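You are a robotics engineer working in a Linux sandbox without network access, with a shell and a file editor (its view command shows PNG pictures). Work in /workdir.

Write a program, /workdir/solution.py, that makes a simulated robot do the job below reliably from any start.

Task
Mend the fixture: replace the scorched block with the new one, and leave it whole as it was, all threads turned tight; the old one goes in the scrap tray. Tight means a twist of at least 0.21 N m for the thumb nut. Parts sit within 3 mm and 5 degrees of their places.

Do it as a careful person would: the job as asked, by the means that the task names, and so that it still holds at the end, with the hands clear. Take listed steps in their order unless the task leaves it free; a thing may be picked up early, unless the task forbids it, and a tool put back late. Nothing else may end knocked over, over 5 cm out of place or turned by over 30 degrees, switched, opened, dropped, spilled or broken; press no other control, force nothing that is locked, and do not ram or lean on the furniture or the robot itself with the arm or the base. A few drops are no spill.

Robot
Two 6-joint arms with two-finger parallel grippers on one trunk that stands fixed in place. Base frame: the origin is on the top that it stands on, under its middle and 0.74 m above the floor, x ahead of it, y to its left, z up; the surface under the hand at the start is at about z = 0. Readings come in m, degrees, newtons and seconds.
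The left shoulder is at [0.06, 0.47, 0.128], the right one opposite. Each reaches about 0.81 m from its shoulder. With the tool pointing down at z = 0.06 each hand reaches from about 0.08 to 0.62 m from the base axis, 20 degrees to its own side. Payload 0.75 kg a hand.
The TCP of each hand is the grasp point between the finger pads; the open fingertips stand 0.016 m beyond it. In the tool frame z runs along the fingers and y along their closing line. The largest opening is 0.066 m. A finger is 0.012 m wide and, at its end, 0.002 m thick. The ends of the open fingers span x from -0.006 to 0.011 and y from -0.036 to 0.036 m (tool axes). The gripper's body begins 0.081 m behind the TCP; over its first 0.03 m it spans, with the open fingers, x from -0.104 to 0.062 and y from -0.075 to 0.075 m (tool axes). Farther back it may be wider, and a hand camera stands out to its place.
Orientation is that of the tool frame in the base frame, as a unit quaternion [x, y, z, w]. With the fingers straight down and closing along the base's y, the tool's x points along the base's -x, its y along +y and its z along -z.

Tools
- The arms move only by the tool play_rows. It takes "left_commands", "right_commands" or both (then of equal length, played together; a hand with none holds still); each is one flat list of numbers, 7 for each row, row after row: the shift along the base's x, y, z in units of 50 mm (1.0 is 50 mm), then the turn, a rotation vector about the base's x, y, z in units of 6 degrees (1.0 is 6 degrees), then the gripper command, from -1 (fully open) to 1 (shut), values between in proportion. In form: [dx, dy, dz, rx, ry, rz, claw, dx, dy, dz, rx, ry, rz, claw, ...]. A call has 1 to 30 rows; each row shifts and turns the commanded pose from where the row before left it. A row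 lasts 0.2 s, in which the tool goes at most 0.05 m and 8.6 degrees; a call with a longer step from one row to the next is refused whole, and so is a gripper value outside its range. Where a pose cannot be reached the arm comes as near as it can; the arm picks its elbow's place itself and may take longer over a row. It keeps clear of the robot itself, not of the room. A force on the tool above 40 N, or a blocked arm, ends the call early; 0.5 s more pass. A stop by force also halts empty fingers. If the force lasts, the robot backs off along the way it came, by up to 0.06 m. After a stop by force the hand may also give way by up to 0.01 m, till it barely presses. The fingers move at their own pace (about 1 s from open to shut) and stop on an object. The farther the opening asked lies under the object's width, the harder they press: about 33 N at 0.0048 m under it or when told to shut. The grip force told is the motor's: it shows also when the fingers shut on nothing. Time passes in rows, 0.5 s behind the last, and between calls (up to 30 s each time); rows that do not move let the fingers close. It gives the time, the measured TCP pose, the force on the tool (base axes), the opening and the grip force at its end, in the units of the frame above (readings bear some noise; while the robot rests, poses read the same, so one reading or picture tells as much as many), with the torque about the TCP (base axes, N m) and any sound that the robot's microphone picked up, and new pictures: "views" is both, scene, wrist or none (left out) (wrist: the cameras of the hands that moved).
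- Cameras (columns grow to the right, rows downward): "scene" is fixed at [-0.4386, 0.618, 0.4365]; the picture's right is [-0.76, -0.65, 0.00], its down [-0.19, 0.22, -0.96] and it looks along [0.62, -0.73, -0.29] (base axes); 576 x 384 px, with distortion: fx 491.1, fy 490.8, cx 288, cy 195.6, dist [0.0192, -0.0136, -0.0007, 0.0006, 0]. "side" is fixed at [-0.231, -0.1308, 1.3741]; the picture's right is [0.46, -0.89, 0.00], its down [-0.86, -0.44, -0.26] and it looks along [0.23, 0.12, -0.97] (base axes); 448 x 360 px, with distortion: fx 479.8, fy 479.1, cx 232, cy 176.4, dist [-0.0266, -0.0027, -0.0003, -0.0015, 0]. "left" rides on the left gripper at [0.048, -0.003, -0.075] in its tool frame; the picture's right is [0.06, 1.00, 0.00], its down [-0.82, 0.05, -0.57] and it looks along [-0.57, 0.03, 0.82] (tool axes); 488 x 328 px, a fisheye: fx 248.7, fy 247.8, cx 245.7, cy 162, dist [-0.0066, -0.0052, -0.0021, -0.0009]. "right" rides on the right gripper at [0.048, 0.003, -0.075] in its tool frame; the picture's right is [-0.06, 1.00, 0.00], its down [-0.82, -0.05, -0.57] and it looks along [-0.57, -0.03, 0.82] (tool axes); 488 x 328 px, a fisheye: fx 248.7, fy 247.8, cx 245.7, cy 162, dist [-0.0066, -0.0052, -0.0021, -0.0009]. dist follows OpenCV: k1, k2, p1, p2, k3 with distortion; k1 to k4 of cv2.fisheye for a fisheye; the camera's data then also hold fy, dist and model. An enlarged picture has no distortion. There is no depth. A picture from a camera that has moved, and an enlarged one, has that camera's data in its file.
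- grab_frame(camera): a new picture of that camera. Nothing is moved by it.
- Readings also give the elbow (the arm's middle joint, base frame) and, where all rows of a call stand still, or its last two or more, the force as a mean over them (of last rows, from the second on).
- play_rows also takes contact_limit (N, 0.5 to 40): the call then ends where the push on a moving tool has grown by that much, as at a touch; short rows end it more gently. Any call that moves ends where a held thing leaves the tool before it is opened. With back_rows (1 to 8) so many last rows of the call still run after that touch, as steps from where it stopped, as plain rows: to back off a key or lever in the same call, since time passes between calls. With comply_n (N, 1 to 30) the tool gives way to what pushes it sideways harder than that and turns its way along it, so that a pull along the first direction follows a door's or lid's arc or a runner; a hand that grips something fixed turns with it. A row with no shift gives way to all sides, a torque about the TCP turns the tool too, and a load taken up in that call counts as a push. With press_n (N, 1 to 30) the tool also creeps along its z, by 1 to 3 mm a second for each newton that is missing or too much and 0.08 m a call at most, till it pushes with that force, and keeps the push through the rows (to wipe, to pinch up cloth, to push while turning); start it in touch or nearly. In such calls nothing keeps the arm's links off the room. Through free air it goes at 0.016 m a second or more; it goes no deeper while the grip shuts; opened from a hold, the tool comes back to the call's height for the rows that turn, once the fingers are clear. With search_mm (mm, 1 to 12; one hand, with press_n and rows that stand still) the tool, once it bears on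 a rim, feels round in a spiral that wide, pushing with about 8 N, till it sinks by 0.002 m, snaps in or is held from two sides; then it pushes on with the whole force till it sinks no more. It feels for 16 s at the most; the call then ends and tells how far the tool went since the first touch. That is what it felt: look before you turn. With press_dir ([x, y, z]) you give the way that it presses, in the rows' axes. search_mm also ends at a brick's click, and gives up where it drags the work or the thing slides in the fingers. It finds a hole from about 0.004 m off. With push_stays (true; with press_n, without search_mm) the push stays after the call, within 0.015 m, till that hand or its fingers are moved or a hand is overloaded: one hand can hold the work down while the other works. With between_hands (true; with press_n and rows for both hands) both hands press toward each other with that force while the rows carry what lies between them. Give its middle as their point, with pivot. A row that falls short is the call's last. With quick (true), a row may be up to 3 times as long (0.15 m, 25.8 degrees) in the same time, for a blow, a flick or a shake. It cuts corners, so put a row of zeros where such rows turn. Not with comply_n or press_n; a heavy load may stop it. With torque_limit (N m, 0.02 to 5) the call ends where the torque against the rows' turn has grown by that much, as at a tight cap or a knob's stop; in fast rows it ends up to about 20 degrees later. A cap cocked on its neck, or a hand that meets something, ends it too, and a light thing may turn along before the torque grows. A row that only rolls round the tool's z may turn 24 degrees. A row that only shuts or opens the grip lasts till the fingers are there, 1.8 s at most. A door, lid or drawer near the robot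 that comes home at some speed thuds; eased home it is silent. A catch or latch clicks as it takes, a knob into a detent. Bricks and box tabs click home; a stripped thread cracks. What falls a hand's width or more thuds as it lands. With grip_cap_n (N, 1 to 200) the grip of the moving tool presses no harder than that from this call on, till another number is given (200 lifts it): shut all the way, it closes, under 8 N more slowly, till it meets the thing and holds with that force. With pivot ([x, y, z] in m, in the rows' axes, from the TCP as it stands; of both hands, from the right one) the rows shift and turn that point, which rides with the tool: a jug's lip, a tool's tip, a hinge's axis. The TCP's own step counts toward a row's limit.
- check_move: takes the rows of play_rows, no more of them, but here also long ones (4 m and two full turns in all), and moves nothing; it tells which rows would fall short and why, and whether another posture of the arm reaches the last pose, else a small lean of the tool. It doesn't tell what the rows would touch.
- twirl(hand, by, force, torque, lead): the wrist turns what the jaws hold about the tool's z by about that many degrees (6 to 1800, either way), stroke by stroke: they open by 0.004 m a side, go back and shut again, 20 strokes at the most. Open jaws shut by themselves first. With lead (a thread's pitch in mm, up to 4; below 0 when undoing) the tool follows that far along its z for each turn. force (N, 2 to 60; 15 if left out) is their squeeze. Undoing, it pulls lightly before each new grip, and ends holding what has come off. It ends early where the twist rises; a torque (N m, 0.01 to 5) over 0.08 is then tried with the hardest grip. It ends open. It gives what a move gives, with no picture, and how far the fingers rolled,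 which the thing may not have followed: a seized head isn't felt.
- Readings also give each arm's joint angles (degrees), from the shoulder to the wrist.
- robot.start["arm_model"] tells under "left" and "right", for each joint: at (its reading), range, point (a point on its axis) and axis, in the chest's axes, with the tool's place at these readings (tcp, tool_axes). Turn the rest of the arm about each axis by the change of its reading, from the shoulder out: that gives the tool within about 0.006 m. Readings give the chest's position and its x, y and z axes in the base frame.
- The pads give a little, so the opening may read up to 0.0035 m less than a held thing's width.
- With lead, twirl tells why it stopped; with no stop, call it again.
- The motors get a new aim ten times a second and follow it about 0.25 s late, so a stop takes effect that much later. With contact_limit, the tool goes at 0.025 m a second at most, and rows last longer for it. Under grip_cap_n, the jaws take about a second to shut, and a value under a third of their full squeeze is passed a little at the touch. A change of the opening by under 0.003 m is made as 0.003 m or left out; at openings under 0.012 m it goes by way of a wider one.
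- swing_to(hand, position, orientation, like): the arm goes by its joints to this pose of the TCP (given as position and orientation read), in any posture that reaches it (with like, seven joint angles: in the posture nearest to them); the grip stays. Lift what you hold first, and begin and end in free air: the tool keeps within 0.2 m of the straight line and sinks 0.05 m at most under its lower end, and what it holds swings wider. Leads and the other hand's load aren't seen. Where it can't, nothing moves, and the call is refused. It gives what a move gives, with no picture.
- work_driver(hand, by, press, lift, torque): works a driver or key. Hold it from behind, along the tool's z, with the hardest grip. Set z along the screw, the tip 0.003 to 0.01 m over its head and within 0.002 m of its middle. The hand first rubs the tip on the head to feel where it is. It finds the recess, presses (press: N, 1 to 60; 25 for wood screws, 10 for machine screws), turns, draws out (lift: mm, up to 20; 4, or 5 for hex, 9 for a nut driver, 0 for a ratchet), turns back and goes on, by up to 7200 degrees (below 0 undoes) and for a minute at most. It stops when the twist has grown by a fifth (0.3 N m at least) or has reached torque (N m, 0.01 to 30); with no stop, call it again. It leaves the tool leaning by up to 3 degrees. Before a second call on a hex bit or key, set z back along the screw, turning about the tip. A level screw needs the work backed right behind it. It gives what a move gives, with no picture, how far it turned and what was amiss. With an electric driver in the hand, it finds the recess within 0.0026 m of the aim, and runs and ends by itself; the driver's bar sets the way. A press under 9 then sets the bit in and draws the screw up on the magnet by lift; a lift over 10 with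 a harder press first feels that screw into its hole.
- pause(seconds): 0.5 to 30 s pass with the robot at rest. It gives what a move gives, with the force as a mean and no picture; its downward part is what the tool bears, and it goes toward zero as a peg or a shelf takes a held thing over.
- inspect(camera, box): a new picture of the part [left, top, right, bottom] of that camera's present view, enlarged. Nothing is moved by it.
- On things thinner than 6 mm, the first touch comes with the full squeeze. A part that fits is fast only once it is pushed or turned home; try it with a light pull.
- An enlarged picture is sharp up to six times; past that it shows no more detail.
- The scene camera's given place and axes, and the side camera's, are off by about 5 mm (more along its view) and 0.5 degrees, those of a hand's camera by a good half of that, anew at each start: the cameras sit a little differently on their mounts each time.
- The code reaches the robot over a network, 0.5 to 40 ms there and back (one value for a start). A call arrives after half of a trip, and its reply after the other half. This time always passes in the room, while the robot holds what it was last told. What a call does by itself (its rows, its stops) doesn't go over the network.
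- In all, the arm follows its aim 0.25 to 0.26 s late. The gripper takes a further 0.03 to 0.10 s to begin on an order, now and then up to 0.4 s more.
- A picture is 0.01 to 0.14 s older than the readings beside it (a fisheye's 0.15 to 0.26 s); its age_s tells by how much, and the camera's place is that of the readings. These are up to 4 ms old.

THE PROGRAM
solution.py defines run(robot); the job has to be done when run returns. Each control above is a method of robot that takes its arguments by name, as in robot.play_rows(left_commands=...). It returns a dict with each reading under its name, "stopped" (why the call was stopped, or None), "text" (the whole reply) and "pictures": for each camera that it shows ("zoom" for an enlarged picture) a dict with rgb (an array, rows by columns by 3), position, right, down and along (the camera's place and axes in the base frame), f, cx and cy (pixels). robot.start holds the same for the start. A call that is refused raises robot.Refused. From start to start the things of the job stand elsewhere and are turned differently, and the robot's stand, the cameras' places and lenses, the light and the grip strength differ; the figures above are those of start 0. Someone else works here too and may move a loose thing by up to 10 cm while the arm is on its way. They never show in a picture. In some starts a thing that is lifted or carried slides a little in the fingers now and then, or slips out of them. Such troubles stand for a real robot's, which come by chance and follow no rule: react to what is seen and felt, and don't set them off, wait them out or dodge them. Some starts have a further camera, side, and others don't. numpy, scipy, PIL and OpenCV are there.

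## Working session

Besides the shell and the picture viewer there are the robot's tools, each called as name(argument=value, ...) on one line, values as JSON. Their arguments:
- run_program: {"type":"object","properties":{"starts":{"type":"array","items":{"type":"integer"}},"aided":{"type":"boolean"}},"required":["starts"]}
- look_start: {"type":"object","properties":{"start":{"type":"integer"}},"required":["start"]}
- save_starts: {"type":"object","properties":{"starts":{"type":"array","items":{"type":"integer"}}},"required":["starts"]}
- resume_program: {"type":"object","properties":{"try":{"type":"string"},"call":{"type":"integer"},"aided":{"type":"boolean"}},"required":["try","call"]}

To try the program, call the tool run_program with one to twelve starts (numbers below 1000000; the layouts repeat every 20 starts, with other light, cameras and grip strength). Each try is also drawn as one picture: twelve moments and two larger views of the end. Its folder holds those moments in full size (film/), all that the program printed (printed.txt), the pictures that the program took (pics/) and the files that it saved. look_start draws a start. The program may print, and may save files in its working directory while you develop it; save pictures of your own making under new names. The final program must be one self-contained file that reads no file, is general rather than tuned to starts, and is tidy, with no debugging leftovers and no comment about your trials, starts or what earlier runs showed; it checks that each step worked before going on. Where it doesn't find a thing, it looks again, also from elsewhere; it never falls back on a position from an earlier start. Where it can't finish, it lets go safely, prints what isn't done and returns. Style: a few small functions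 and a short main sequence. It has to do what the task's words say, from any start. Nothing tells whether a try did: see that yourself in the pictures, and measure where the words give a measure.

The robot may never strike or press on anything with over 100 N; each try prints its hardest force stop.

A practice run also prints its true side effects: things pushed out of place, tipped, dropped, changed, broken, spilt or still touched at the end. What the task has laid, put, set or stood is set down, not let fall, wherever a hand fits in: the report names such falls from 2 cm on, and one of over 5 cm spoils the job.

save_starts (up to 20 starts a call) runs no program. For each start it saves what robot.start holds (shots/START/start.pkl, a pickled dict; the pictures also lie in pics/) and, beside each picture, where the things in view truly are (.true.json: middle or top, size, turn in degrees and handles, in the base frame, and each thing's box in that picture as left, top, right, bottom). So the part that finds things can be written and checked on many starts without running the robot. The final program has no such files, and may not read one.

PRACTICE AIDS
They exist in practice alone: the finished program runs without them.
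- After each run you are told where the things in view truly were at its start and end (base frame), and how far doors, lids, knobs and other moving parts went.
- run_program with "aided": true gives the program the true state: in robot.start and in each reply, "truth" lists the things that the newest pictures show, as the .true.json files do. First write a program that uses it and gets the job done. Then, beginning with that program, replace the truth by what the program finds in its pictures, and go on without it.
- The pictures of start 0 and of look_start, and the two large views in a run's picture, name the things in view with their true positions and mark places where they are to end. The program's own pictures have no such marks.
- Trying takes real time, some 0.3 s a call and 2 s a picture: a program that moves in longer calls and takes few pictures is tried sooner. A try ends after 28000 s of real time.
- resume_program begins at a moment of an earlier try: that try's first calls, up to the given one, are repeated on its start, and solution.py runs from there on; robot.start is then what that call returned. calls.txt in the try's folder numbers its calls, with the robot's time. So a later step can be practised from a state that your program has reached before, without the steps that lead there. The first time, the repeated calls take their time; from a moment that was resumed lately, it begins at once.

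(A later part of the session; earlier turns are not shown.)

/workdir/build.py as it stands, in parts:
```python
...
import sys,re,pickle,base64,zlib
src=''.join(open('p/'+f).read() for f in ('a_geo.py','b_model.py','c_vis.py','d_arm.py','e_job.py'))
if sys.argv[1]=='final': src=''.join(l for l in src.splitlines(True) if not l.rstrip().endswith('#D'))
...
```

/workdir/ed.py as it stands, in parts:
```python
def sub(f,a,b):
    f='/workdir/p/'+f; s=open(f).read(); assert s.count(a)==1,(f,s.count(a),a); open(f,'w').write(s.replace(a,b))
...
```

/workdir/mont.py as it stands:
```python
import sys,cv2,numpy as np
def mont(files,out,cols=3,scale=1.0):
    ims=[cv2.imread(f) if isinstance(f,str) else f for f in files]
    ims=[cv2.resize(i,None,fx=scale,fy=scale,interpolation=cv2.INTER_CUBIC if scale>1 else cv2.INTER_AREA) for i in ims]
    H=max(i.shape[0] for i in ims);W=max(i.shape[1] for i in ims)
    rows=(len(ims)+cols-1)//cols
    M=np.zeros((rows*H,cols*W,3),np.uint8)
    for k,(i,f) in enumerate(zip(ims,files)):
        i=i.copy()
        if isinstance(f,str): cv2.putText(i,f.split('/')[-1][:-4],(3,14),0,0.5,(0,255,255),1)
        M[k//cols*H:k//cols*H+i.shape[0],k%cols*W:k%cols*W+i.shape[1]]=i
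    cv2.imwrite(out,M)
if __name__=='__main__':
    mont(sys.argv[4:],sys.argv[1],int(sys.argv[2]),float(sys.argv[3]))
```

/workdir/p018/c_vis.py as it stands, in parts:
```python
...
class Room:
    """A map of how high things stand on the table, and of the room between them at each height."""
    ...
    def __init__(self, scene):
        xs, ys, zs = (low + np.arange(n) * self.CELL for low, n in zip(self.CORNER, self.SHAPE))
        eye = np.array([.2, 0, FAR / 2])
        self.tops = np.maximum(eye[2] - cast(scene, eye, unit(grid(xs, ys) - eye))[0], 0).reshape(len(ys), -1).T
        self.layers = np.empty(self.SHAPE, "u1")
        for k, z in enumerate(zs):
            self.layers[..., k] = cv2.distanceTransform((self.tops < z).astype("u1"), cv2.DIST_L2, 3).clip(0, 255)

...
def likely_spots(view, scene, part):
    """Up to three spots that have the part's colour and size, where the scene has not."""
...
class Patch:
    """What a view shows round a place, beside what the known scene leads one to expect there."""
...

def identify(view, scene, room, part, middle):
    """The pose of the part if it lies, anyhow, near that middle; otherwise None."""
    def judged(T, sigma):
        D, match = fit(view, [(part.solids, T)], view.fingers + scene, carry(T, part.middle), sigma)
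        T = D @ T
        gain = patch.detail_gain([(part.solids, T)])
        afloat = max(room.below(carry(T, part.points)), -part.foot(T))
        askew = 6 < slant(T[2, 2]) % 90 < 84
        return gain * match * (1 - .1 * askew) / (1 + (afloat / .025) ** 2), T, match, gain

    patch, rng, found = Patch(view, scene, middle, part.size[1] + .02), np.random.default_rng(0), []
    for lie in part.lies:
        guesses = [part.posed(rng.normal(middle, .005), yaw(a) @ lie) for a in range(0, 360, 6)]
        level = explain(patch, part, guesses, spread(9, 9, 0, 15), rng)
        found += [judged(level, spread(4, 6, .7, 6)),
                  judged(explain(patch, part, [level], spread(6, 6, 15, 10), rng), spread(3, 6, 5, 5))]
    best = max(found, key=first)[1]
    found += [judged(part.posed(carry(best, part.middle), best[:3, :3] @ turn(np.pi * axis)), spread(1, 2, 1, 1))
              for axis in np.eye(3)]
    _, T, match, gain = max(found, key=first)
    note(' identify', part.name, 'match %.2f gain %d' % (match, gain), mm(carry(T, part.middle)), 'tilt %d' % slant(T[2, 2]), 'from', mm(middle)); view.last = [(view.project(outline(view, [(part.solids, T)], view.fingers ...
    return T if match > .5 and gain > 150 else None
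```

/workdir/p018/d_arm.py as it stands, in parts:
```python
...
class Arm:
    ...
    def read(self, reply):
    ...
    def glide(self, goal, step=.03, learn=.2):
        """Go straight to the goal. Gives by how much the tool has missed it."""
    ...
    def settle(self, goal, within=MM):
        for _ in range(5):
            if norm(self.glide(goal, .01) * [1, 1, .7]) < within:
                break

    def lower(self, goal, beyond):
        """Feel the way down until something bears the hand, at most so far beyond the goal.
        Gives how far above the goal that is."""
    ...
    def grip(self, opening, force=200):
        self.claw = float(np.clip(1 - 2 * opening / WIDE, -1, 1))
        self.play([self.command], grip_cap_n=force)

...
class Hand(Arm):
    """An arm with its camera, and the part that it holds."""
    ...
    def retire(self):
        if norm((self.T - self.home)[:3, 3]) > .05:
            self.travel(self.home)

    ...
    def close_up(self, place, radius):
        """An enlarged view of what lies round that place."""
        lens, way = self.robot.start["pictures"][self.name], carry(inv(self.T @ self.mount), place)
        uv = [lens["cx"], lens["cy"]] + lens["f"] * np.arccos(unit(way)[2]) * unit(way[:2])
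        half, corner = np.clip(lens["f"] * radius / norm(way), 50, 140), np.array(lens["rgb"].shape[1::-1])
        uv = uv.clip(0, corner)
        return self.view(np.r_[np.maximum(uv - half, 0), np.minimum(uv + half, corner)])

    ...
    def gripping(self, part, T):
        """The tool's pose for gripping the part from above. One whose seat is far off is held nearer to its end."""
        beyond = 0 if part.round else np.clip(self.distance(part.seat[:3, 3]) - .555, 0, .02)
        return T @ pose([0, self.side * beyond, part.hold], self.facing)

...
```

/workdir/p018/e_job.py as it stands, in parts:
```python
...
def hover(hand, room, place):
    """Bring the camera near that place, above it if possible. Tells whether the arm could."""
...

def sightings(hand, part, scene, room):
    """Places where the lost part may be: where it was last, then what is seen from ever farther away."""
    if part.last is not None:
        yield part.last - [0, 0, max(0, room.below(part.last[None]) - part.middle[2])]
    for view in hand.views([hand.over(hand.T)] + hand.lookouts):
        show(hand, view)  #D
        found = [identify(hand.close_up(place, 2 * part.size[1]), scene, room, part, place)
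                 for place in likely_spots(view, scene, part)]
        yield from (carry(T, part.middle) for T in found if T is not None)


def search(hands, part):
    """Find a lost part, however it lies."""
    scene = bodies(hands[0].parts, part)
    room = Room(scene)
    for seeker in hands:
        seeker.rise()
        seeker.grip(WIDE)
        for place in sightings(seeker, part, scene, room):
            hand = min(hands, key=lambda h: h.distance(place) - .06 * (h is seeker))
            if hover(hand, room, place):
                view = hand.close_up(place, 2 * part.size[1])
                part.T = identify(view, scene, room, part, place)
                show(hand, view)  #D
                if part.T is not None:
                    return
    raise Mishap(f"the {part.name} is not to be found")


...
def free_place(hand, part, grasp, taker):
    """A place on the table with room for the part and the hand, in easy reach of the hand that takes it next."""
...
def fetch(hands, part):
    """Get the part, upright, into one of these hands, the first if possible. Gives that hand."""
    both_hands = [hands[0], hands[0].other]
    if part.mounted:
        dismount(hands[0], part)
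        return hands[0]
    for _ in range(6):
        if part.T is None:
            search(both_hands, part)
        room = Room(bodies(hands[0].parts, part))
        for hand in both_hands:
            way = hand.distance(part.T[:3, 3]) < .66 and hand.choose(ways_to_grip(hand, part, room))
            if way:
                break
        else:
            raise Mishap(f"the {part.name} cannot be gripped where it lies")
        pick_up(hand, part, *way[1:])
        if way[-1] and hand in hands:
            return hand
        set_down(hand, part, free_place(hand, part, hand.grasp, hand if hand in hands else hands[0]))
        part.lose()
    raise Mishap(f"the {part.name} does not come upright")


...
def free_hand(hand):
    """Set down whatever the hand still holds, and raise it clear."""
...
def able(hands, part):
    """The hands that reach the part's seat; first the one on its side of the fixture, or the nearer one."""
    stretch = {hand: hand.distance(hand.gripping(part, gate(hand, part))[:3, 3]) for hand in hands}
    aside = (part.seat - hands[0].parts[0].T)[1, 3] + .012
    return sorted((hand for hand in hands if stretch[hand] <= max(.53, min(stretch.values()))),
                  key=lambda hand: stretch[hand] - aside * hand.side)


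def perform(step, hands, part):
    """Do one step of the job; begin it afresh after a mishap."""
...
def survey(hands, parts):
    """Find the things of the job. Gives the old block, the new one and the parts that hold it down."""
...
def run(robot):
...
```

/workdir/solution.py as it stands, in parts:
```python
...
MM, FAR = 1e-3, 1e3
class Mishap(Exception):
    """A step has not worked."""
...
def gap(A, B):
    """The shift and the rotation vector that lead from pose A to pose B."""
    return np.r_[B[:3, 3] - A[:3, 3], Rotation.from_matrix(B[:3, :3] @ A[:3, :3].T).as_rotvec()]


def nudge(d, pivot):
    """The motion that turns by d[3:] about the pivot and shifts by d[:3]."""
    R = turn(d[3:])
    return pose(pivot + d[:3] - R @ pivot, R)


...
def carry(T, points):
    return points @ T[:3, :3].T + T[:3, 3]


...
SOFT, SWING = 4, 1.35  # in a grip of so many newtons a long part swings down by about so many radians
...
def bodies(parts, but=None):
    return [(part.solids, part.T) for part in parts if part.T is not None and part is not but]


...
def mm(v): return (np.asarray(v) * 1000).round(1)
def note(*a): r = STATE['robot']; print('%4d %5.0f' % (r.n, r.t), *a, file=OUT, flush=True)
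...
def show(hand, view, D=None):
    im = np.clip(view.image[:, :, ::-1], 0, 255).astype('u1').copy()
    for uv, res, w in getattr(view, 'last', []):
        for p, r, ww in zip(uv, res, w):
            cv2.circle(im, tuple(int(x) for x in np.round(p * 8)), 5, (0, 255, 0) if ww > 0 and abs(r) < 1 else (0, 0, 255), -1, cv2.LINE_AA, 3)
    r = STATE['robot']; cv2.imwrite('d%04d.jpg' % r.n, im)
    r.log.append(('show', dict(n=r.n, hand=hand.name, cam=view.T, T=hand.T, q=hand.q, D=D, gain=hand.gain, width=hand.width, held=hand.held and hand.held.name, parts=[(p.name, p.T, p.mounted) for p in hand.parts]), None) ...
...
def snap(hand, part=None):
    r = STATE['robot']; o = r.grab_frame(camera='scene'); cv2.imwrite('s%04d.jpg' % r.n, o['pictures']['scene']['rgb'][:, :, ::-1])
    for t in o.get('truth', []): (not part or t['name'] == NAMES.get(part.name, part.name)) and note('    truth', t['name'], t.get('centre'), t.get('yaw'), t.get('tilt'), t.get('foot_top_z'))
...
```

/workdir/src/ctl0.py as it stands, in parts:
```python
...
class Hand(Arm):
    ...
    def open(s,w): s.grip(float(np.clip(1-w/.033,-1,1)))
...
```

```bash
cd /workdir; cat > tmp/e1.py <<'E'
from ed import *
sub('e_job.py','''            if hover(hand, room, place):
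                view = hand.close_up(place, 2 * part.size[1])
                part.T = identify(view, scene, room, part, place)
                show(hand, view)  #D
                if part.T is not None:
                    return
''','''            T = examine(hand, part, room, place) if hover(hand, room, place) else None
            if T is not None:
                part.T = examine(hand, part, room, carry(T, part.middle))
            if part.T is not None:
                return
''')
sub('e_job.py','''def sightings(hand, part, scene, room):''','''def examine(hand, part, room, place):
    """The part's pose if a close look shows it near that place; otherwise None."""
    view = hand.close_up(place, 2 * part.size[1])
    T = identify(view, room, part, place); show(hand, view); return T  #D
    return identify(view, room, part, place)


def sightings(hand, part, room):''')
sub('e_job.py','''        found = [identify(hand.close_up(place, 2 * part.size[1]), scene, room, part, place)
                 for place in likely_spots(view, scene, part)]
''','''        found = [examine(hand, part, room, place) for place in likely_spots(view, room.scene, part)]
''')
sub('e_job.py','''    scene = bodies(hands[0].parts, part)
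    room = Room(scene)
''','''    room = Room(bodies(hands[0].parts, part))
''')
sub('e_job.py','sightings(seeker, part, scene, room)','sightings(seeker, part, room)')
sub('c_vis.py','def identify(view, scene, room, part, middle):','def identify(view, room, part, middle):')
sub('c_vis.py','[(part.solids, T)], view.fingers + scene, carry(T, part.middle), sigma)','[(part.solids, T)], view.fingers + room.scene, carry(T, part.middle), sigma)')
sub('c_vis.py','Patch(view, scene, middle, part.size[1] + .02), np','Patch(view, room.scene, middle, part.size[1] + .02), np')
sub('c_vis.py','view.fingers + scene)[0]), [0]','view.fingers + room.scene)[0]), [0]')
sub('c_vis.py','''        eye = np.array([.2, 0, FAR / 2])''','''        self.scene, eye = scene, np.array([.2, 0, FAR / 2])''')
sub('d_arm.py','''            if norm(self.glide(goal, .01) * [1, 1, .7]) < within:
                break
''','''            if norm(self.glide(goal, .01) * [1, 1, .7]) < within:
                break
            if self.load > 18:
                raise Mishap(f"the {self.name} hand has met something")
''')
E
PYTHONPATH=. python3 tmp/e1.py
cat > tmp/x5.py <<'E'

DROPS, UPTO = ('sleeve', 'bridge', 'plate', 'scorched block', 'new block'), 11
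_set_down, _travel, DONE = set_down, Hand.travel, set()
def travel(hand, goal):
    part = hand.held
    if part and part.name in DROPS and part.name not in DONE:
        DONE.add(part.name); rng = STATE['rng']; hand.other.retire()
        A, B = hand.T, goal; u = rng.uniform(.2, 1)
        hand.glide(nudge(gap(A, B) * u, A[:3, 3]) @ A); note('DROP', part.name, '%.2f' % u, mm(hand.T[:3, 3]))
        hand.claw = -1.; hand.glide(nudge(gap(A, B) * min(1, u + .4), A[:3, 3]) @ A); hand.grip(0); hand.robot.pause(seconds=1)
        raise Mishap('practice drop')
    _travel(hand, goal)
Hand.travel = travel
def set_down(hand, part, place):
    ok = _set_down(hand, part, place)
    if place[2, 2] < .99: snap(hand, part)
    return ok
_lower = Hand.lower
def lower(self, goal, beyond):
    if goal[2, 2] > -.95: snap(self, self.held)
    return _lower(self, goal, beyond)
Hand.lower = lower
def mend(hands, parts):
    global SOFT
    rng = STATE['rng'] = np.random.default_rng(int(hands[0].robot.start['pictures']['scene']['rgb'].sum())); SOFT = float(rng.choice([2, 3, 4, 6])); note('SOFT', SOFT)
    old, new, stack = survey(hands, parts)
    for part in stack:
        if part.long:
            hand = able(hands, part)[0]
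            part.berth = free_place(hand, part, inv(hand.gripping(part, np.eye(4))), hand)
    for step, hs, part in ([(take_off, able(hands, p), p) for p in stack[::-1]] + [(scrap, hands[1:], old), (put_on, hands[:1], new)])[:UPTO]:
        if STATE['robot'].t > 1700: break
        STATE['t0'] = STATE['robot'].t
        try: perform(step, hs, part); note('RESULT ok', part.name); print('ok', part.name, end='; ')
        except (Mishap, TimeoutError) as e:
            STATE['t0'] = 1e9; note('RESULT FAILED', part.name); print('FAILED', part.name, end='; '); [free_hand(h) for h in hands]; part.mounted = False
        snap(hs[0], part)
    STATE['t0'] = 1e9
_view = Hand.view
def view(self, *a):
    if STATE['robot'].t > STATE.get('t0', 1e9) + 400: raise TimeoutError
    return _view(self, *a)
Hand.view = view
print = lambda *a, **k: __import__('builtins').print(*a, **k) if k or a[0] != 'Mishap:' else None
E
python3 build.py dev tmp/x5.py; python3 -m pyflakes solution.py 2>/dev/null | head
```

```text
1503 lines
```

run_program(starts=[440,441,442,444,445,447,450,452,453,455,457,459], aided=true)

```text
start 440: the program ran to its end; ended at 1170 s after 1022 calls; force stops 0; side effects: tf scorched was dropped, not set down; picture: runs/019_start440/film.png
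truly, at the start (base frame, m): new block middle [0.185, 0.297, 0.016], turned 119.0 degrees; nest plate middle [0.17, 0.01, 0.073], turned -90.0 degrees; pressure bridge middle [0.17, 0.01, 0.099], turned -90.0 degrees; spacer sleeve middle [0.17, 0.078, 0.09], turned -90.0 degrees; thrust collar middle [0.17, 0.078, 0.121], turned -90.0 degrees; spacer sleeve middle [0.17, -0.058, 0.09], turned -90.0 degrees; thrust collar middle [0.17, -0.058, 0.121], turned -90.0 degrees; thumb nut middle [0.17, 0.078, 0.134], turned -90.0 degrees; thumb nut middle [0.17, -0.058, 0.134], turned -90.0 degrees; scorched block middle [0.17, 0.01, 0.06], turned -90.0 degrees; scrap bin top [0.103, -0.264, 0.004], turned -92.0 degrees; leaflet middle [0.473, -0.043, 0.133], turned -90.0 degrees; scrap tray middle [0.103, -0.264, 0.023], turned -92.0 degrees
truly, at the end (base frame, m): new block middle [0.137, 0.087, 0.061], turned 96.0 degrees; nest plate middle [0.03, 0.183, 0.007], turned 90.0 degrees; pressure bridge middle [0.282, 0.153, 0.018], turned 105.0 degrees; spacer sleeve middle [0.18, 0.193, 0.015], turned 12.0 degrees; thrust collar middle [0.26, 0.336, 0.005], turned -90.0 degrees; spacer sleeve middle [0.235, -0.273, 0.015], turned -88.0 degrees; thrust collar middle [0.243, -0.214, 0.005], turned -89.0 degrees; thumb nut middle [0.121, 0.222, 0.009], turned 47.0 degrees; thumb nut middle [0.252, -0.143, 0.009], turned 79.0 degrees; scorched block middle [0.111, -0.137, 0.016], turned -43.0 degrees; scrap bin top [0.103, -0.264, 0.004], turned -92.0 degrees; scrap tray middle [0.103, -0.264, 0.023], turned -92.0 degrees
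ok nut; ok nut; ok collar; ok collar; ok bridge; ok sleeve; ok sleeve; ok plate; FAILED scorched block; FAILED new block; real 2097 s

start 441: the program ran to its end; ended at 1020 s after 901 calls; force stops 0; side effects: none; picture: runs/019_start441/film.png
truly, at the start (base frame, m): new block middle [0.173, 0.275, 0.016], turned 63.0 degrees; nest plate middle [0.22, 0.06, 0.073], turned -90.0 degrees; pressure bridge middle [0.22, 0.06, 0.099], turned -90.0 degrees; spacer sleeve middle [0.22, 0.128, 0.09], turned -90.0 degrees; thrust collar middle [0.22, 0.128, 0.121], turned -90.0 degrees; spacer sleeve middle [0.22, -0.008, 0.09], turned -90.0 degrees; thrust collar middle [0.22, -0.008, 0.121], turned -90.0 degrees; thumb nut middle [0.22, 0.128, 0.134], turned -90.0 degrees; thumb nut middle [0.22, -0.008, 0.134], turned -90.0 degrees; scorched block middle [0.22, 0.06, 0.06], turned -90.0 degrees; scrap bin top [0.194, -0.243, 0.004], turned -109.0 degrees; leaflet middle [0.507, 0.207, 0.133], turned -82.0 degrees; scrap tray middle [0.194, -0.243, 0.023], turned -109.0 degrees
truly, at the end (base frame, m): new block middle [0.22, 0.06, 0.061], turned 90.0 degrees; nest plate middle [0.073, 0.181, 0.007], turned -90.0 degrees; pressure bridge middle [-0.019, 0.238, 0.018], turned 75.0 degrees; spacer sleeve middle [0.273, 0.394, 0.015], turned -105.0 degrees; thrust collar middle [0.252, 0.251, 0.005], turned -60.0 degrees; spacer sleeve middle [0.242, -0.107, 0.015], turned -120.0 degrees; thrust collar middle [0.083, -0.146, 0.005], turned -90.0 degrees; thumb nut middle [0.253, 0.331, 0.009], turned 39.0 degrees; thumb nut middle [0.114, -0.086, 0.009], turned 89.0 degrees; scorched block middle [0.194, -0.242, 0.02], turned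 162.0 degrees; scrap bin top [0.194, -0.243, 0.004], turned -109.0 degrees; scrap tray middle [0.194, -0.243, 0.023], turned -109.0 degrees; leaflet middle [0.507, 0.207, 0.133], turned -82.0 degrees
ok nut; ok nut; ok collar; ok collar; ok bridge; ok sleeve; ok sleeve; ok plate; ok scorched block; ok new block; real 1853 s

start 442: the program ran to its end; ended at 785 s after 672 calls; force stops 1, the hardest at 40 N; side effects: none; picture: runs/019_start442/film.png
truly, at the start (base frame, m): new block middle [0.299, 0.125, 0.016], turned -11.0 degrees; nest plate middle [0.22, -0.04, 0.073], turned -90.0 degrees; pressure bridge middle [0.22, -0.04, 0.099], turned -90.0 degrees; spacer sleeve middle [0.22, 0.028, 0.09], turned -90.0 degrees; thrust collar middle [0.22, 0.028, 0.121], turned -90.0 degrees; spacer sleeve middle [0.22, -0.108, 0.09], turned -90.0 degrees; thrust collar middle [0.22, -0.108, 0.121], turned -90.0 degrees; thumb nut middle [0.22, 0.028, 0.134], turned -90.0 degrees; thumb nut middle [0.22, -0.108, 0.134], turned -90.0 degrees; scorched block middle [0.22, -0.04, 0.06], turned -90.0 degrees; scrap bin top [0.291, -0.295, 0.004], turned -69.0 degrees; scrap tray middle [0.291, -0.295, 0.023], turned -69.0 degrees; leaflet middle [0.53, -0.076, 0.133], turned -92.0 degrees
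truly, at the end (base frame, m): new block middle [0.299, 0.125, 0.016], turned -11.0 degrees; nest plate middle [0.087, -0.033, 0.007], turned -129.0 degrees; pressure bridge middle [-0.008, -0.237, 0.018], turned -76.0 degrees; spacer sleeve middle [0.25, 0.199, 0.015], turned -53.0 degrees; spacer sleeve middle [0.195, -0.2, 0.015], turned -60.0 degrees; thrust collar middle [0.18, -0.285, 0.005], turned -89.0 degrees; thumb nut middle [0.139, 0.119, 0.009], turned 45.0 degrees; thumb nut middle [0.138, -0.254, 0.015], turned -178.0 degrees; scorched block middle [0.22, -0.04, 0.061], turned -90.0 degrees; scrap bin top [0.291, -0.295, 0.004], turned -69.0 degrees; scrap tray middle [0.291, -0.295, 0.023], turned -69.0 degrees
ok nut; ok nut; ok collar; ok collar; ok bridge; ok sleeve; ok sleeve; FAILED plate; Not done: the right arm has fallen short
real 1457 s

start 444: the program ran to its end; ended at 939 s after 808 calls; force stops 0; side effects: tf scorched was dropped, not set down; picture: runs/019_start444/film.png
truly, at the start (base frame, m): new block middle [0.162, 0.212, 0.016], turned 123.0 degrees; nest plate middle [0.17, 0.01, 0.073], turned -90.0 degrees; pressure bridge middle [0.17, 0.01, 0.099], turned -90.0 degrees; spacer sleeve middle [0.17, 0.078, 0.09], turned -90.0 degrees; thrust collar middle [0.17, 0.078, 0.121], turned -90.0 degrees; spacer sleeve middle [0.17, -0.058, 0.09], turned -90.0 degrees; thrust collar middle [0.17, -0.058, 0.121], turned -90.0 degrees; thumb nut middle [0.17, 0.078, 0.134], turned -90.0 degrees; thumb nut middle [0.17, -0.058, 0.134], turned -90.0 degrees; scorched block middle [0.17, 0.01, 0.06], turned -90.0 degrees; scrap bin top [0.228, -0.249, 0.004], turned -71.0 degrees; leaflet middle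 [0.459, 0.034, 0.133], turned -92.0 degrees; scrap tray middle [0.228, -0.249, 0.023], turned -71.0 degrees
truly, at the end (base frame, m): new block middle [0.17, 0.01, 0.061], turned 90.0 degrees; nest plate middle [0.02, 0.178, 0.007], turned -90.0 degrees; pressure bridge middle [0.273, 0.186, 0.018], turned 105.0 degrees; spacer sleeve middle [0.302, 0.028, 0.015], turned -95.0 degrees; thrust collar middle [0.183, 0.298, 0.005], turned -91.0 degrees; spacer sleeve middle [0.01, -0.159, 0.015], turned -90.0 degrees; thrust collar middle [0.06, -0.201, 0.005], turned -91.0 degrees; thumb nut middle [0.253, 0.368, 0.009], turned 42.0 degrees; thumb nut middle [0.091, -0.142, 0.009], turned 76.0 degrees; scorched block middle [0.23, -0.247, 0.02], turned 19.0 degrees; scrap bin top [0.228, -0.249, 0.004], turned -71.0 degrees; scrap tray middle [0.228, -0.249, 0.023], turned -71.0 degrees
ok nut; ok nut; ok collar; ok collar; ok bridge; ok sleeve; ok sleeve; ok plate; ok scorched block; ok new block; real 1698 s

start 445: the program ran to its end; ended at 960 s after 911 calls; force stops 6, the hardest at 47 N; side effects: tf plate is still touched; picture: runs/019_start445/film.png
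truly, at the start (base frame, m): new block middle [0.243, 0.146, 0.016], turned -104.0 degrees; nest plate middle [0.17, 0.01, 0.073], turned -90.0 degrees; pressure bridge middle [0.17, 0.01, 0.099], turned -90.0 degrees; spacer sleeve middle [0.17, 0.078, 0.09], turned -90.0 degrees; thrust collar middle [0.17, 0.078, 0.121], turned -90.0 degrees; spacer sleeve middle [0.17, -0.058, 0.09], turned -90.0 degrees; thrust collar middle [0.17, -0.058, 0.121], turned -90.0 degrees; thumb nut middle [0.17, 0.078, 0.134], turned -90.0 degrees; thumb nut middle [0.17, -0.058, 0.134], turned -90.0 degrees; scorched block middle [0.17, 0.01, 0.06], turned -90.0 degrees; scrap bin top [0.134, -0.25, 0.004], turned -122.0 degrees; leaflet middle [0.461, 0.009, 0.133], turned -77.0 degrees; scrap tray middle [0.134, -0.25, 0.023], turned -122.0 degrees
truly, at the end (base frame, m): new block middle [0.243, 0.146, 0.016], turned -104.0 degrees; nest plate middle [0.077, 0.034, 0.068], turned -90.0 degrees; pressure bridge middle [0.143, 0.29, 0.018], turned -90.0 degrees; spacer sleeve middle [0.253, 0.387, 0.015], turned -50.0 degrees; thrust collar middle [0.27, 0.315, 0.005], turned -96.0 degrees; spacer sleeve middle [-0.012, -0.215, 0.015], turned -88.0 degrees; thrust collar middle [0.027, -0.165, 0.005], turned -90.0 degrees; thumb nut middle [0.254, 0.235, 0.009], turned 44.0 degrees; thumb nut middle [0.256, -0.144, 0.009], turned 80.0 degrees; scorched block middle [0.17, 0.01, 0.061], turned -90.0 degrees; scrap bin top [0.134, -0.25, 0.004], turned -122.0 degrees; scrap tray middle [0.134, -0.25, 0.023], turned -122.0 degrees
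ok nut; ok nut; ok collar; ok collar; ok bridge; ok sleeve; ok sleeve; FAILED plate; Not done: stopped in row 3 (left hand): the force on the tool passed its limit at 42 N (the readings are from after the stop); the commanded pose is now the measured one
real 1827 s

start 447: the program ran to its end; ended at 942 s after 801 calls; force stops 0; side effects: tf scorched was dropped, not set down; tf plate was dropped, not set down; tf block was dropped, not set down; tf bridge was dropped, not set down; picture: runs/019_start447/film.png
truly, at the start (base frame, m): new block middle [0.191, 0.307, 0.016], turned 81.0 degrees; nest plate middle [0.22, -0.04, 0.073], turned -90.0 degrees; pressure bridge middle [0.22, -0.04, 0.099], turned -90.0 degrees; spacer sleeve middle [0.22, 0.028, 0.09], turned -90.0 degrees; thrust collar middle [0.22, 0.028, 0.121], turned -90.0 degrees; spacer sleeve middle [0.22, -0.108, 0.09], turned -90.0 degrees; thrust collar middle [0.22, -0.108, 0.121], turned -90.0 degrees; thumb nut middle [0.22, 0.028, 0.134], turned -90.0 degrees; thumb nut middle [0.22, -0.108, 0.134], turned -90.0 degrees; scorched block middle [0.22, -0.04, 0.06], turned -90.0 degrees; scrap bin top [0.243, -0.383, 0.004], turned -52.0 degrees; leaflet middle [0.499, 0.09, 0.133], turned -103.0 degrees; scrap tray middle [0.243, -0.383, 0.023], turned -52.0 degrees
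truly, at the end (base frame, m): new block middle [0.178, 0.035, 0.063], turned 83.0 degrees; nest plate middle [0.075, -0.151, 0.007], turned -90.0 degrees; pressure bridge middle [-0.016, -0.2, 0.018], turned 90.0 degrees; spacer sleeve middle [0.255, 0.17, 0.015], turned -119.0 degrees; thrust collar middle [0.166, 0.178, 0.005], turned -90.0 degrees; spacer sleeve middle [0.141, -0.162, 0.01], turned -158.0 degrees; thrust collar middle [0.255, -0.23, 0.005], turned -119.0 degrees; thumb nut middle [0.136, 0.119, 0.009], turned 45.0 degrees; thumb nut middle [0.092, -0.248, 0.01], turned 89.0 degrees; scorched block middle [0.149, -0.22, 0.016], turned -166.0 degrees; scrap bin top [0.243, -0.383, 0.004], turned -52.0 degrees; scrap tray middle [0.243, -0.383, 0.023], turned -52.0 degrees
ok nut; ok nut; ok collar; ok collar; ok bridge; ok sleeve; ok sleeve; ok plate; FAILED scorched block; FAILED new block; real 1763 s

start 450: the program ran to its end; ended at 1102 s after 994 calls; force stops 1, the hardest at 43 N; side effects: tf plate was dropped, not set down; tf block was dropped, not set down; tf bridge was dropped, not set down; tf scorched was dropped, not set down; picture: runs/019_start450/film.png
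truly, at the start (base frame, m): new block middle [0.187, 0.269, 0.016], turned 125.0 degrees; nest plate middle [0.22, 0.06, 0.073], turned -90.0 degrees; pressure bridge middle [0.22, 0.06, 0.099], turned -90.0 degrees; spacer sleeve middle [0.22, 0.128, 0.09], turned -90.0 degrees; thrust collar middle [0.22, 0.128, 0.121], turned -90.0 degrees; spacer sleeve middle [0.22, -0.008, 0.09], turned -90.0 degrees; thrust collar middle [0.22, -0.008, 0.121], turned -90.0 degrees; thumb nut middle [0.22, 0.128, 0.134], turned -90.0 degrees; thumb nut middle [0.22, -0.008, 0.134], turned -90.0 degrees; scorched block middle [0.22, 0.06, 0.06], turned -90.0 degrees; scrap bin top [0.216, -0.242, 0.004], turned -63.0 degrees; leaflet middle [0.435, 0.17, 0.133], turned -96.0 degrees; scrap tray middle [0.216, -0.242, 0.023], turned -63.0 degrees
truly, at the end (base frame, m): new block middle [0.22, 0.06, 0.061], turned 90.0 degrees; nest plate middle [0.083, 0.215, 0.007], turned -90.0 degrees; pressure bridge middle [-0.01, 0.234, 0.018], turned 77.0 degrees; spacer sleeve middle [0.28, 0.228, 0.015], turned -90.0 degrees; thrust collar middle [0.264, 0.386, 0.005], turned -89.0 degrees; spacer sleeve middle [0.286, -0.091, 0.015], turned -89.0 degrees; thrust collar middle [0.088, -0.137, 0.005], turned -90.0 degrees; thumb nut middle [0.262, 0.315, 0.009], turned 32.0 degrees; thumb nut middle [0.147, -0.098, 0.009], turned 87.0 degrees; scorched block middle [0.22, -0.247, 0.02], turned -153.0 degrees; scrap bin top [0.217, -0.245, 0.004], turned -64.0 degrees; scrap tray middle [0.217, -0.245, 0.023], turned -64.0 degrees; leaflet middle [0.435, 0.17, 0.133], turned -96.0 degrees
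ok nut; ok nut; ok collar; ok collar; ok bridge; ok sleeve; ok sleeve; FAILED plate; ok scorched block; ok new block; real 2012 s

start 452: the program ran to its end; ended at 1219 s after 1072 calls; force stops 2, the hardest at 61 N; side effects: tf scorched was dropped, not set down; picture: runs/019_start452/film.png
truly, at the start (base frame, m): new block middle [0.254, 0.192, 0.016], turned 21.0 degrees; nest plate middle [0.22, 0.01, 0.073], turned -90.0 degrees; pressure bridge middle [0.22, 0.01, 0.099], turned -90.0 degrees; spacer sleeve middle [0.22, 0.078, 0.09], turned -90.0 degrees; thrust collar middle [0.22, 0.078, 0.121], turned -90.0 degrees; spacer sleeve middle [0.22, -0.058, 0.09], turned -90.0 degrees; thrust collar middle [0.22, -0.058, 0.121], turned -90.0 degrees; thumb nut middle [0.22, 0.078, 0.134], turned -90.0 degrees; thumb nut middle [0.22, -0.058, 0.134], turned -90.0 degrees; scorched block middle [0.22, 0.01, 0.06], turned -90.0 degrees; scrap bin top [0.294, -0.209, 0.004], turned -106.0 degrees; scrap tray middle [0.294, -0.209, 0.023], turned -106.0 degrees; leaflet middle [0.535, 0.118, 0.133], turned -91.0 degrees
truly, at the end (base frame, m): new block middle [0.22, 0.01, 0.061], turned 90.0 degrees; nest plate middle [0.262, 0.388, 0.007], turned -60.0 degrees; pressure bridge middle [-0.008, 0.196, 0.018], turned 90.0 degrees; spacer sleeve middle [0.162, 0.158, 0.015], turned -92.0 degrees; thrust collar middle [0.234, 0.276, 0.005], turned -87.0 degrees; spacer sleeve middle [0.074, -0.144, 0.015], turned -90.0 degrees; thrust collar middle [0.151, -0.213, 0.005], turned -90.0 degrees; thumb nut middle [0.163, 0.237, 0.009], turned 39.0 degrees; thumb nut middle [0.142, -0.142, 0.009], turned 89.0 degrees; scorched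 block middle [0.221, -0.147, 0.016], turned 91.0 degrees; scrap bin top [0.303, -0.215, 0.004], turned -107.0 degrees; scrap tray middle [0.303, -0.215, 0.023], turned -107.0 degrees
ok nut; ok nut; ok collar; ok collar; ok bridge; ok sleeve; ok sleeve; ok plate; FAILED scorched block; ok new block; real 2167 s

start 453: the program ran to its end; ended at 1023 s after 899 calls; force stops 0; side effects: tf scorched was dropped, not set down; picture: runs/019_start453/film.png
truly, at the start (base frame, m): new block middle [0.338, 0.191, 0.016], turned -124.0 degrees; nest plate middle [0.27, 0.01, 0.073], turned -90.0 degrees; pressure bridge middle [0.27, 0.01, 0.099], turned -90.0 degrees; spacer sleeve middle [0.27, 0.078, 0.09], turned -90.0 degrees; thrust collar middle [0.27, 0.078, 0.121], turned -90.0 degrees; spacer sleeve middle [0.27, -0.058, 0.09], turned -90.0 degrees; thrust collar middle [0.27, -0.058, 0.121], turned -90.0 degrees; thumb nut middle [0.27, 0.078, 0.134], turned -90.0 degrees; thumb nut middle [0.27, -0.058, 0.134], turned -90.0 degrees; scorched block middle [0.27, 0.01, 0.06], turned -90.0 degrees; scrap bin top [0.224, -0.273, 0.004], turned -82.0 degrees; scrap tray middle [0.224, -0.273, 0.023], turned -82.0 degrees; leaflet middle [0.556, -0.057, 0.133], turned -83.0 degrees
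truly, at the end (base frame, m): new block middle [0.27, 0.01, 0.061], turned -90.0 degrees; nest plate middle [0.118, 0.081, 0.007], turned 72.0 degrees; pressure bridge middle [0.223, 0.247, 0.018], turned 87.0 degrees; spacer sleeve middle [0.042, 0.243, 0.015], turned -93.0 degrees; thrust collar middle [0.05, 0.173, 0.005], turned -90.0 degrees; spacer sleeve middle [0.111, -0.119, 0.015], turned -92.0 degrees; thrust collar middle [0.132, -0.061, 0.005], turned -92.0 degrees; thumb nut middle [0.112, 0.219, 0.009], turned 36.0 degrees; thumb nut middle [0.18, -0.141, 0.009], turned 86.0 degrees; scorched block middle [0.221, -0.271, 0.02], turned -173.0 degrees; scrap bin top [0.224, -0.272, 0.004], turned -82.0 degrees; scrap tray middle [0.224, -0.272, 0.023], turned -82.0 degrees
ok nut; ok nut; ok collar; ok collar; ok bridge; ok sleeve; ok sleeve; ok plate; ok scorched block; ok new block; real 1853 s

start 455: the program ran to its end; ended at 1280 s after 1094 calls; force stops 0; side effects: tf plate was dropped, not set down; tf scorched was dropped, not set down; tf block was dropped, not set down; tf bridge was dropped, not set down; picture: runs/019_start455/film.png
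truly, at the start (base frame, m): new block middle [0.34, 0.11, 0.016], turned -55.0 degrees; nest plate middle [0.27, -0.04, 0.073], turned -90.0 degrees; pressure bridge middle [0.27, -0.04, 0.099], turned -90.0 degrees; spacer sleeve middle [0.27, 0.028, 0.09], turned -90.0 degrees; thrust collar middle [0.27, 0.028, 0.121], turned -90.0 degrees; spacer sleeve middle [0.27, -0.108, 0.09], turned -90.0 degrees; thrust collar middle [0.27, -0.108, 0.121], turned -90.0 degrees; thumb nut middle [0.27, 0.028, 0.134], turned -90.0 degrees; thumb nut middle [0.27, -0.108, 0.134], turned -90.0 degrees; scorched block middle [0.27, -0.04, 0.06], turned -90.0 degrees; scrap bin top [0.242, -0.33, 0.004], turned -72.0 degrees; scrap tray middle [0.242, -0.33, 0.023], turned -72.0 degrees; leaflet middle [0.562, 0.0, 0.133], turned -76.0 degrees
truly, at the end (base frame, m): new block middle [0.412, 0.114, 0.016], turned -77.0 degrees; nest plate middle [0.12, -0.073, 0.007], turned -75.0 degrees; pressure bridge middle [0.028, -0.182, 0.018], turned 89.0 degrees; spacer sleeve middle [0.122, 0.096, 0.015], turned 142.0 degrees; thrust collar middle [0.262, 0.184, 0.005], turned -91.0 degrees; spacer sleeve middle [-0.052, -0.161, 0.015], turned -90.0 degrees; thrust collar middle [0.12, -0.223, 0.005], turned -75.0 degrees; thumb nut middle [0.191, 0.115, 0.009], turned 37.0 degrees; thumb nut middle [0.191, -0.156, 0.009], turned 25.0 degrees; scorched block middle [0.245, -0.33, 0.02], turned 18.0 degrees; scrap bin top [0.242, -0.331, 0.004], turned -72.0 degrees; scrap tray middle [0.242, -0.331, 0.023], turned -72.0 degrees
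ok nut; ok nut; ok collar; ok collar; ok bridge; ok sleeve; ok sleeve; ok plate; ok scorched block; FAILED new block; real 2235 s

start 457: the program ran to its end; ended at 1029 s after 863 calls; force stops 0; side effects: tf scorched was dropped, not set down; picture: runs/019_start457/film.png
truly, at the start (base frame, m): new block middle [0.253, 0.187, 0.016], turned 107.0 degrees; nest plate middle [0.17, 0.01, 0.073], turned -90.0 degrees; pressure bridge middle [0.17, 0.01, 0.099], turned -90.0 degrees; spacer sleeve middle [0.17, 0.078, 0.09], turned -90.0 degrees; thrust collar middle [0.17, 0.078, 0.121], turned -90.0 degrees; spacer sleeve middle [0.17, -0.058, 0.09], turned -90.0 degrees; thrust collar middle [0.17, -0.058, 0.121], turned -90.0 degrees; thumb nut middle [0.17, 0.078, 0.134], turned -90.0 degrees; thumb nut middle [0.17, -0.058, 0.134], turned -90.0 degrees; scorched block middle [0.17, 0.01, 0.06], turned -90.0 degrees; scrap bin top [0.228, -0.293, 0.004], turned -79.0 degrees; leaflet middle [0.476, -0.084, 0.133], turned -92.0 degrees; scrap tray middle [0.228, -0.293, 0.023], turned -79.0 degrees
truly, at the end (base frame, m): new block middle [0.081, -0.005, 0.016], turned 90.0 degrees; nest plate middle [0.041, 0.193, 0.007], turned 90.0 degrees; pressure bridge middle [0.13, 0.251, 0.018], turned -75.0 degrees; spacer sleeve middle [0.302, 0.093, 0.015], turned -6.0 degrees; thrust collar middle [0.251, 0.333, 0.005], turned -89.0 degrees; spacer sleeve middle [0.024, -0.159, 0.015], turned -89.0 degrees; thrust collar middle [0.252, -0.147, 0.005], turned -90.0 degrees; thumb nut middle [0.221, 0.273, 0.009], turned 54.0 degrees; thumb nut middle [0.094, -0.147, 0.009], turned 84.0 degrees; scorched block middle [0.232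, -0.313, 0.02], turned 11.0 degrees; scrap bin top [0.228, -0.293, 0.004], turned -79.0 degrees; scrap tray middle [0.228, -0.293, 0.023], turned -79.0 degrees
ok nut; ok nut; ok collar; ok collar; ok bridge; ok sleeve; ok sleeve; ok plate; ok scorched block; FAILED new block; real 1883 s

start 459: the program ran to its end; ended at 841 s after 750 calls; force stops 3, the hardest at 54 N; side effects: none; picture: runs/019_start459/film.png
truly, at the start (base frame, m): new block middle [0.276, 0.316, 0.016], turned -58.0 degrees; nest plate middle [0.22, 0.06, 0.073], turned -90.0 degrees; pressure bridge middle [0.22, 0.06, 0.099], turned -90.0 degrees; spacer sleeve middle [0.22, 0.128, 0.09], turned -90.0 degrees; thrust collar middle [0.22, 0.128, 0.121], turned -90.0 degrees; spacer sleeve middle [0.22, -0.008, 0.09], turned -90.0 degrees; thrust collar middle [0.22, -0.008, 0.121], turned -90.0 degrees; thumb nut middle [0.22, 0.128, 0.134], turned -90.0 degrees; thumb nut middle [0.22, -0.008, 0.134], turned -90.0 degrees; scorched block middle [0.22, 0.06, 0.06], turned -90.0 degrees; scrap bin top [0.187, -0.234, 0.004], turned -126.0 degrees; leaflet middle [0.496, 0.09, 0.133], turned -84.0 degrees; scrap tray middle [0.187, -0.234, 0.023], turned -126.0 degrees
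truly, at the end (base frame, m): 
ok nut; ok nut; ok collar; ok collar; ok bridge; ok sleeve; ok sleeve; FAILED plate; Not done: the left arm has fallen short
real 1572 s
```

```bash
cd /workdir; cat > sm.py <<'E'
import sys,glob,re
key=sys.argv[2]
for f in sorted(glob.glob('runs/%s*/out.txt'%sys.argv[1])):
    L=open(f).read().split('\n'); on=False; out=[]; t0=0
    soft=[l.split()[-1] for l in L if 'SOFT' in l]
    for l in L:
        if 'DROP '+key in l: on=True; t0=int(l.split()[1]); out.append('@'+l.split()[0])
        if not on: continue
        if 'truth' in l and key in l: m=re.search(r'\[(.*?)\] (\S+) (\S+)',l); out.append('(%s t%s)'%(','.join('%d'%(float(v)*1e3) for v in m[1].split(',')),m[3])) if m else 0
        if 'MISHAP' in l and 'practice' not in l: out.append('!'+l.split()[0]+' '+l.split('MISHAP ')[1].replace('the ','').replace(key,'').replace('stopped in row','stop')[:34])
        if 'chosen' in l and -9<float(l.split()[4])<-.9 and not l.split()[4].endswith('000'): out.append('g%s%s/%s'%(l.split()[3][0],l.split()[4][:4],l.split('lean ')[1].split()[0]))
        if 'RESULT' in l: out.append(l.split()[3]+' %ds'%(int(l.split()[1])-t0)); on=2
        if on==2 and '=====' in l: on=False
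    o=[x for i,x in enumerate(out) if not(x[0]=='(' and x in out[max(0,i-3):i])]
    print(f[14:17],*soft,' '.join(o))
E
for k in bridge plate scorched new; do echo == $k; python3 sm.py 019 $k; done
```

```text
== bridge
440 3.0 @279 (376,186,18 t180) gl-2.0/42 !325 stop 12 (left hand): held thing le (396,376,18 t180) gl-2.0/42 (391,448,223 t89) (284,224,33 t27) (301,228,18 t0) ok 222s (282,153,18 t0)
441 4.0 @272 (-24,175,18 t90) gl-5.0/0 (-35,171,39 t132) (-39,171,25 t127) gl-2.2/42 (-53,242,228 t89) (-25,281,33 t25) (-8,286,18 t0) ok 161s (-19,238,18 t0)
442 4.0 @273 (104,-153,23 t163) gr-2.5/30 !311 stop 4 (right hand): force on tool gr-2.4/33 !335 stop 12 (right hand): held thing l (62,-112,18 t180) gr-2.1/42 (74,-184,224 t88) (-9,-272,33 t26) (1,-279,18 t0) ok 231s (-8,-237,18 t0)
444 6.0 @268 (305,214,18 t180) gl-2.1/42 (334,275,227 t92) (264,228,33 t25) (265,216,18 t0) ok 134s (273,186,18 t0)
445 4.0 @270 (180,267,18 t180) gl-2.8/6 (196,339,225 t86) (160,258,74 t52) (192,276,18 t0) !407  is not where it was (205,333,18 t0) ok 173s (143,290,18 t0)
447 4.0 @286 (121,-94,18 t180) gr-2.1/42 (132,-161,223 t93) (-50,-263,33 t26) (-58,-278,18 t0) ok 124s (-16,-200,18 t0)
450 6.0 @274 (100,110,18 t180) !299 left hand has met something gl-2.1/43 (109,176,223 t88) (-17,279,31 t22) (0,282,18 t0) ok 135s (-9,233,18 t0)
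452 6.0 @272 (76,94,18 t90) gl-5.1/0 (-14,171,37 t131) (-19,170,25 t126) gl-2.3/36 !343 stop 7 (left hand): held thing lef (-36,179,18 t180) gl-2.4/25 (-41,229,232 t99) (265,383,59 t32) (270,400,18 t0) ok 199s (-8,196,18 t0)
453 2.0 @287 (309,244,18 t180) gl-2.1/42 (239,231,225 t89) (240,237,33 t25) (246,248,18 t0) ok 129s (223,247,18 t0)
455 3.0 @280 (168,-133,18 t180) gr-5.0/43 (33,-161,97 t95) (-55,-204,18 t180) gr-2.0/42 (-123,-242,228 t86) (-9,-211,32 t24) (-17,-218,18 t0) ok 186s (28,-182,18 t0)
457 3.0 @276 (59,154,18 t180) gl-2.3/30 (46,223,222 t87) (294,5,41 t33) (297,-15,18 t0) ok 148s (130,251,18 t0)
459 6.0 @272 (79,127,18 t0) ok 46s (-13,236,18 t0)
== plate
440 3.0 @674 (64,112,7 t180) gl-2.1/41 (83,159,233 t116) (-11,269,40 t24) (-13,270,7 t0) ok 102s (30,183,7 t0)
441 4.0 @542 (119,126,7 t0) gl-1.4/0 ok 81s (73,181,7 t0)
442 4.0 @625 (56,-100,7 t180) gr-3.1/24 !653 right arm has fallen short (89,-51,150 t107) !655 right arm has fallen short (89,-45,142 t107) !657 right arm has fallen short (89,-46,139 t107) !659 right arm has fallen short (90,-48,138 t108) !661 right arm has fallen short (90,-51,138 t108) !663 right arm has fallen short (89,-45,130 t109) FAILED 48s (100,-39,132 t101) (87,-33,7 t180)
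444 6.0 @494 (67,87,7 t0) gl-1.4/0 gl-1.1/5 ok 117s (20,178,7 t0)
445 4.0 @587 (70,37,7 t0) gl-2.4/35 !629 stop 8 (left hand): held thing lef (77,43,57 t34) gl-1.4/2 !653 stop 3 (left hand): force on tool  (77,39,63 t42) !655 stop 4 (left hand): force on tool  (77,36,67 t48) !657 stop 4 (left hand): force on tool  (77,34,68 t50) !799  is not to be found (77,35,67 t48) gl-1.4/0 !901 stop 3 (left hand): force on tool  (77,34,68 t49) FAILED 286s (77,34,68 t50)
447 4.0 @526 (105,-114,7 t0) gr-1.0/0 ok 44s (76,-151,7 t0)
450 6.0 @537 (33,149,7 t180) gl-3.5/5 (37,145,292 t164) (80,199,100 t128) (81,229,7 t180) !640 left arm has fallen short !642 left arm has fallen short !644 left arm has fallen short !646 left arm has fallen short !648 left arm has fallen short (81,221,14 t171) !650 stop 2 (left hand): force on tool  (83,214,7 t180) FAILED 105s
452 6.0 @578 (239,200,7 t0) gl-2.2/35 (263,378,18 t1) gl-1.2/5 !657 stop 5 (left hand): held thing lef (260,375,7 t0) gl-1.2/6 ok 168s (262,388,7 t0)
453 2.0 @542 (72,40,7 t0) gl-1.4/1 ok 103s (118,81,7 t0)
455 3.0 @600 (96,-30,7 t180) gr-2.4/35 (118,-76,233 t111) (130,-65,48 t30) (130,-57,7 t0) ok 134s (120,-73,7 t0)
457 3.0 @551 (-7,116,7 t180) gl-2.0/41 (-47,143,236 t114) (-2,247,37 t22) (-3,248,7 t0) ok 106s (41,193,7 t0)
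459 6.0 @524 (88,92,7 t180) gl-2.1/34 !564 left hand has met something !566 left arm has fallen short !568 stop 1 (left hand): force on tool  gl-2.4/23 (89,103,269 t150) !598 stop 6 (left hand): force on tool  (91,172,84 t91) (117,233,62 t134) (127,253,7 t180) gl-2.5/24 (125,247,291 t164) !690 left arm has fallen short (78,185,82 t104) FAILED 172s (77,258,59 t136)
== scorched
440 3.0 @799 (111,-137,16 t0) !834  block cannot be gripped where it  !851  block cannot be gripped where it  !868  block cannot be gripped where it  gr-3.1/9 !894 right hand has met something !912  block cannot be gripped where it  !929  block cannot be gripped where it  FAILED 160s
441 4.0 @656 (174,-13,61 t0) gl-3.2/32 (92,41,27 t3) ok 134s (194,-242,20 t0)
442 4.0 
444 6.0 @642 (240,-261,27 t90) gr-1.3/1 (-20,-241,35 t48) (-11,-240,27 t48) ok 103s (230,-247,20 t0)
445 4.0 
447 4.0 @599 (149,-220,16 t180) !632  block cannot be gripped where it  !647  block cannot be gripped where it  !662  block cannot be gripped where it  !677  block cannot be gripped where it  !692  block cannot be gripped where it  !707  block cannot be gripped where it  FAILED 136s
450 6.0 @681 !716  block cannot be gripped where it  gr-3.2/28 gr-1.2/5 ok 179s
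452 6.0 @765 (202,-181,16 t0) gr-1.3/4 !790 stop 11 (right hand): force on too (210,-165,16 t0) gr-1.7/18 !811 stop 11 (right hand): force on too (220,-147,16 t0) gr-3.8/41 !834  block is not where it was (221,-147,15 t0) !869  block cannot be gripped where it  (221,-147,16 t0) !886  block cannot be gripped where it  !915  block cannot be gripped where it  FAILED 183s
453 2.0 @668 (221,-235,20 t0) gr-1.5/3 ok 56s (221,-271,20 t0)
455 3.0 @774 (267,-182,17 t171) gr-4.6/13 (-57,-272,46 t124) (-50,-283,16 t180) gr-3.1/44 (331,-207,46 t94) (331,-206,35 t90) gr-1.2/1 (-60,-242,49 t47) (-63,-244,16 t0) ok 219s (245,-330,20 t0)
457 3.0 @681 (228,-292,20 t0) ok 69s (232,-313,20 t0)
459 6.0 
== new
440 3.0 @948 (137,87,61 t0) !964  block cannot be gripped where it  !975  block cannot be gripped where it  !986  block cannot be gripped where it  !997  block cannot be gripped where it  !1008  block cannot be gripped where it  !1019  block cannot be gripped where it  FAILED 97s
441 4.0 @794 (171,148,61 t0) gl-1.9/29 (173,251,27 t1) ok 106s (220,60,61 t0)
442 4.0 
444 6.0 @755 (119,77,63 t12) ok 49s (170,10,61 t0)
445 4.0 
447 4.0 @727 (178,35,63 t7) !743  block cannot be gripped where it  !754  block cannot be gripped where it  !765  block cannot be gripped where it  !776  block cannot be gripped where it  !787  block cannot be gripped where it  !798  block cannot be gripped where it  FAILED 105s
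450 6.0 @865 gl-2.4/29 !893 stop 5 (left hand): held thing lef gl-2.3/23 (82,125,29 t1) gl-3.2/41 !946  block is not where it was (83,114,25 t14) ok 136s (220,60,61 t0)
452 6.0 @996 (374,206,16 t0) ok 69s (220,10,61 t0)
453 2.0 @742 (320,243,16 t180) gl-3.2/41 (138,283,48 t97) (137,279,35 t90) gl-1.1/0 (-37,205,49 t48) (-30,196,16 t0) ok 170s (270,10,61 t0)
455 3.0 @986 (412,114,16 t0) !1043  block cannot be gripped where it  !1052  block cannot be gripped where it  !1061  block cannot be gripped where it  !1070  block cannot be gripped where it  !1079  block cannot be gripped where it  !1089  block cannot be gripped where it  FAILED 129s
457 3.0 @760 (81,-5,16 t180) !789  block cannot be gripped where it  !800  block cannot be gripped where it  !811  block cannot be gripped where it  !822  block cannot be gripped where it  !833  block cannot be gripped where it  !860  block cannot be gripped where it  FAILED 149s
459 6.0 
```

```bash
cd /workdir; cat > t37.py <<'E'
import re,glob,subprocess
fs=[]
for f in sorted(glob.glob('runs/019*/out.txt')):
    seen=set(); last=None
    for l in open(f):
        if ' identify' in l: last=l
        m=re.search('MISHAP the (.*) cannot be gripped',l)
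        if m and m[1] not in seen:
            seen.add(m[1]); print(f[14:17],last.strip()); fs.append(f[:-7]+'d%04d.jpg'%int(last.split()[0]))
subprocess.run(['python3','mont.py','tmp/m.png','4','0.7']+fs)
E
python3 t37.py
```

```text
440 832   931  identify scorched block match 0.84 gain 356 [ 107.4 -129.9    7.3] tilt 2 from [ 107.2 -129.7    7.7]
440 962  1087  identify new block match 0.96 gain 642 [134.7  92.7  57.4] tilt 0 from [135.7  67.9  34.7]
447 632   708  identify scorched block match 0.86 gain 626 [ 151.2 -217.6   17.8] tilt 175 from [ 151.4 -217.9   18. ]
447 741   851  identify new block match 0.97 gain 922 [182.4  36.   61.1] tilt 8 from [183.6  36.5  60.9]
450 714   793  identify scorched block match 0.92 gain 634 [ 181.8 -123.1   24. ] tilt 89 from [ 182.  -122.9   24. ]
452 867  1005  identify scorched block match 0.73 gain 443 [ 219.3 -144.3   10.2] tilt 2 from [ 218.9 -144.3   10.1]
455 1043  1193  identify new block match 0.87 gain 418 [410.  109.9  12.4] tilt 0 from [410.5 110.4  12.5]
457 787   908  identify new block match 0.83 gain 406 [78.5 -8.4 18.4] tilt 174 from [79.4 -9.7 17.4]
```

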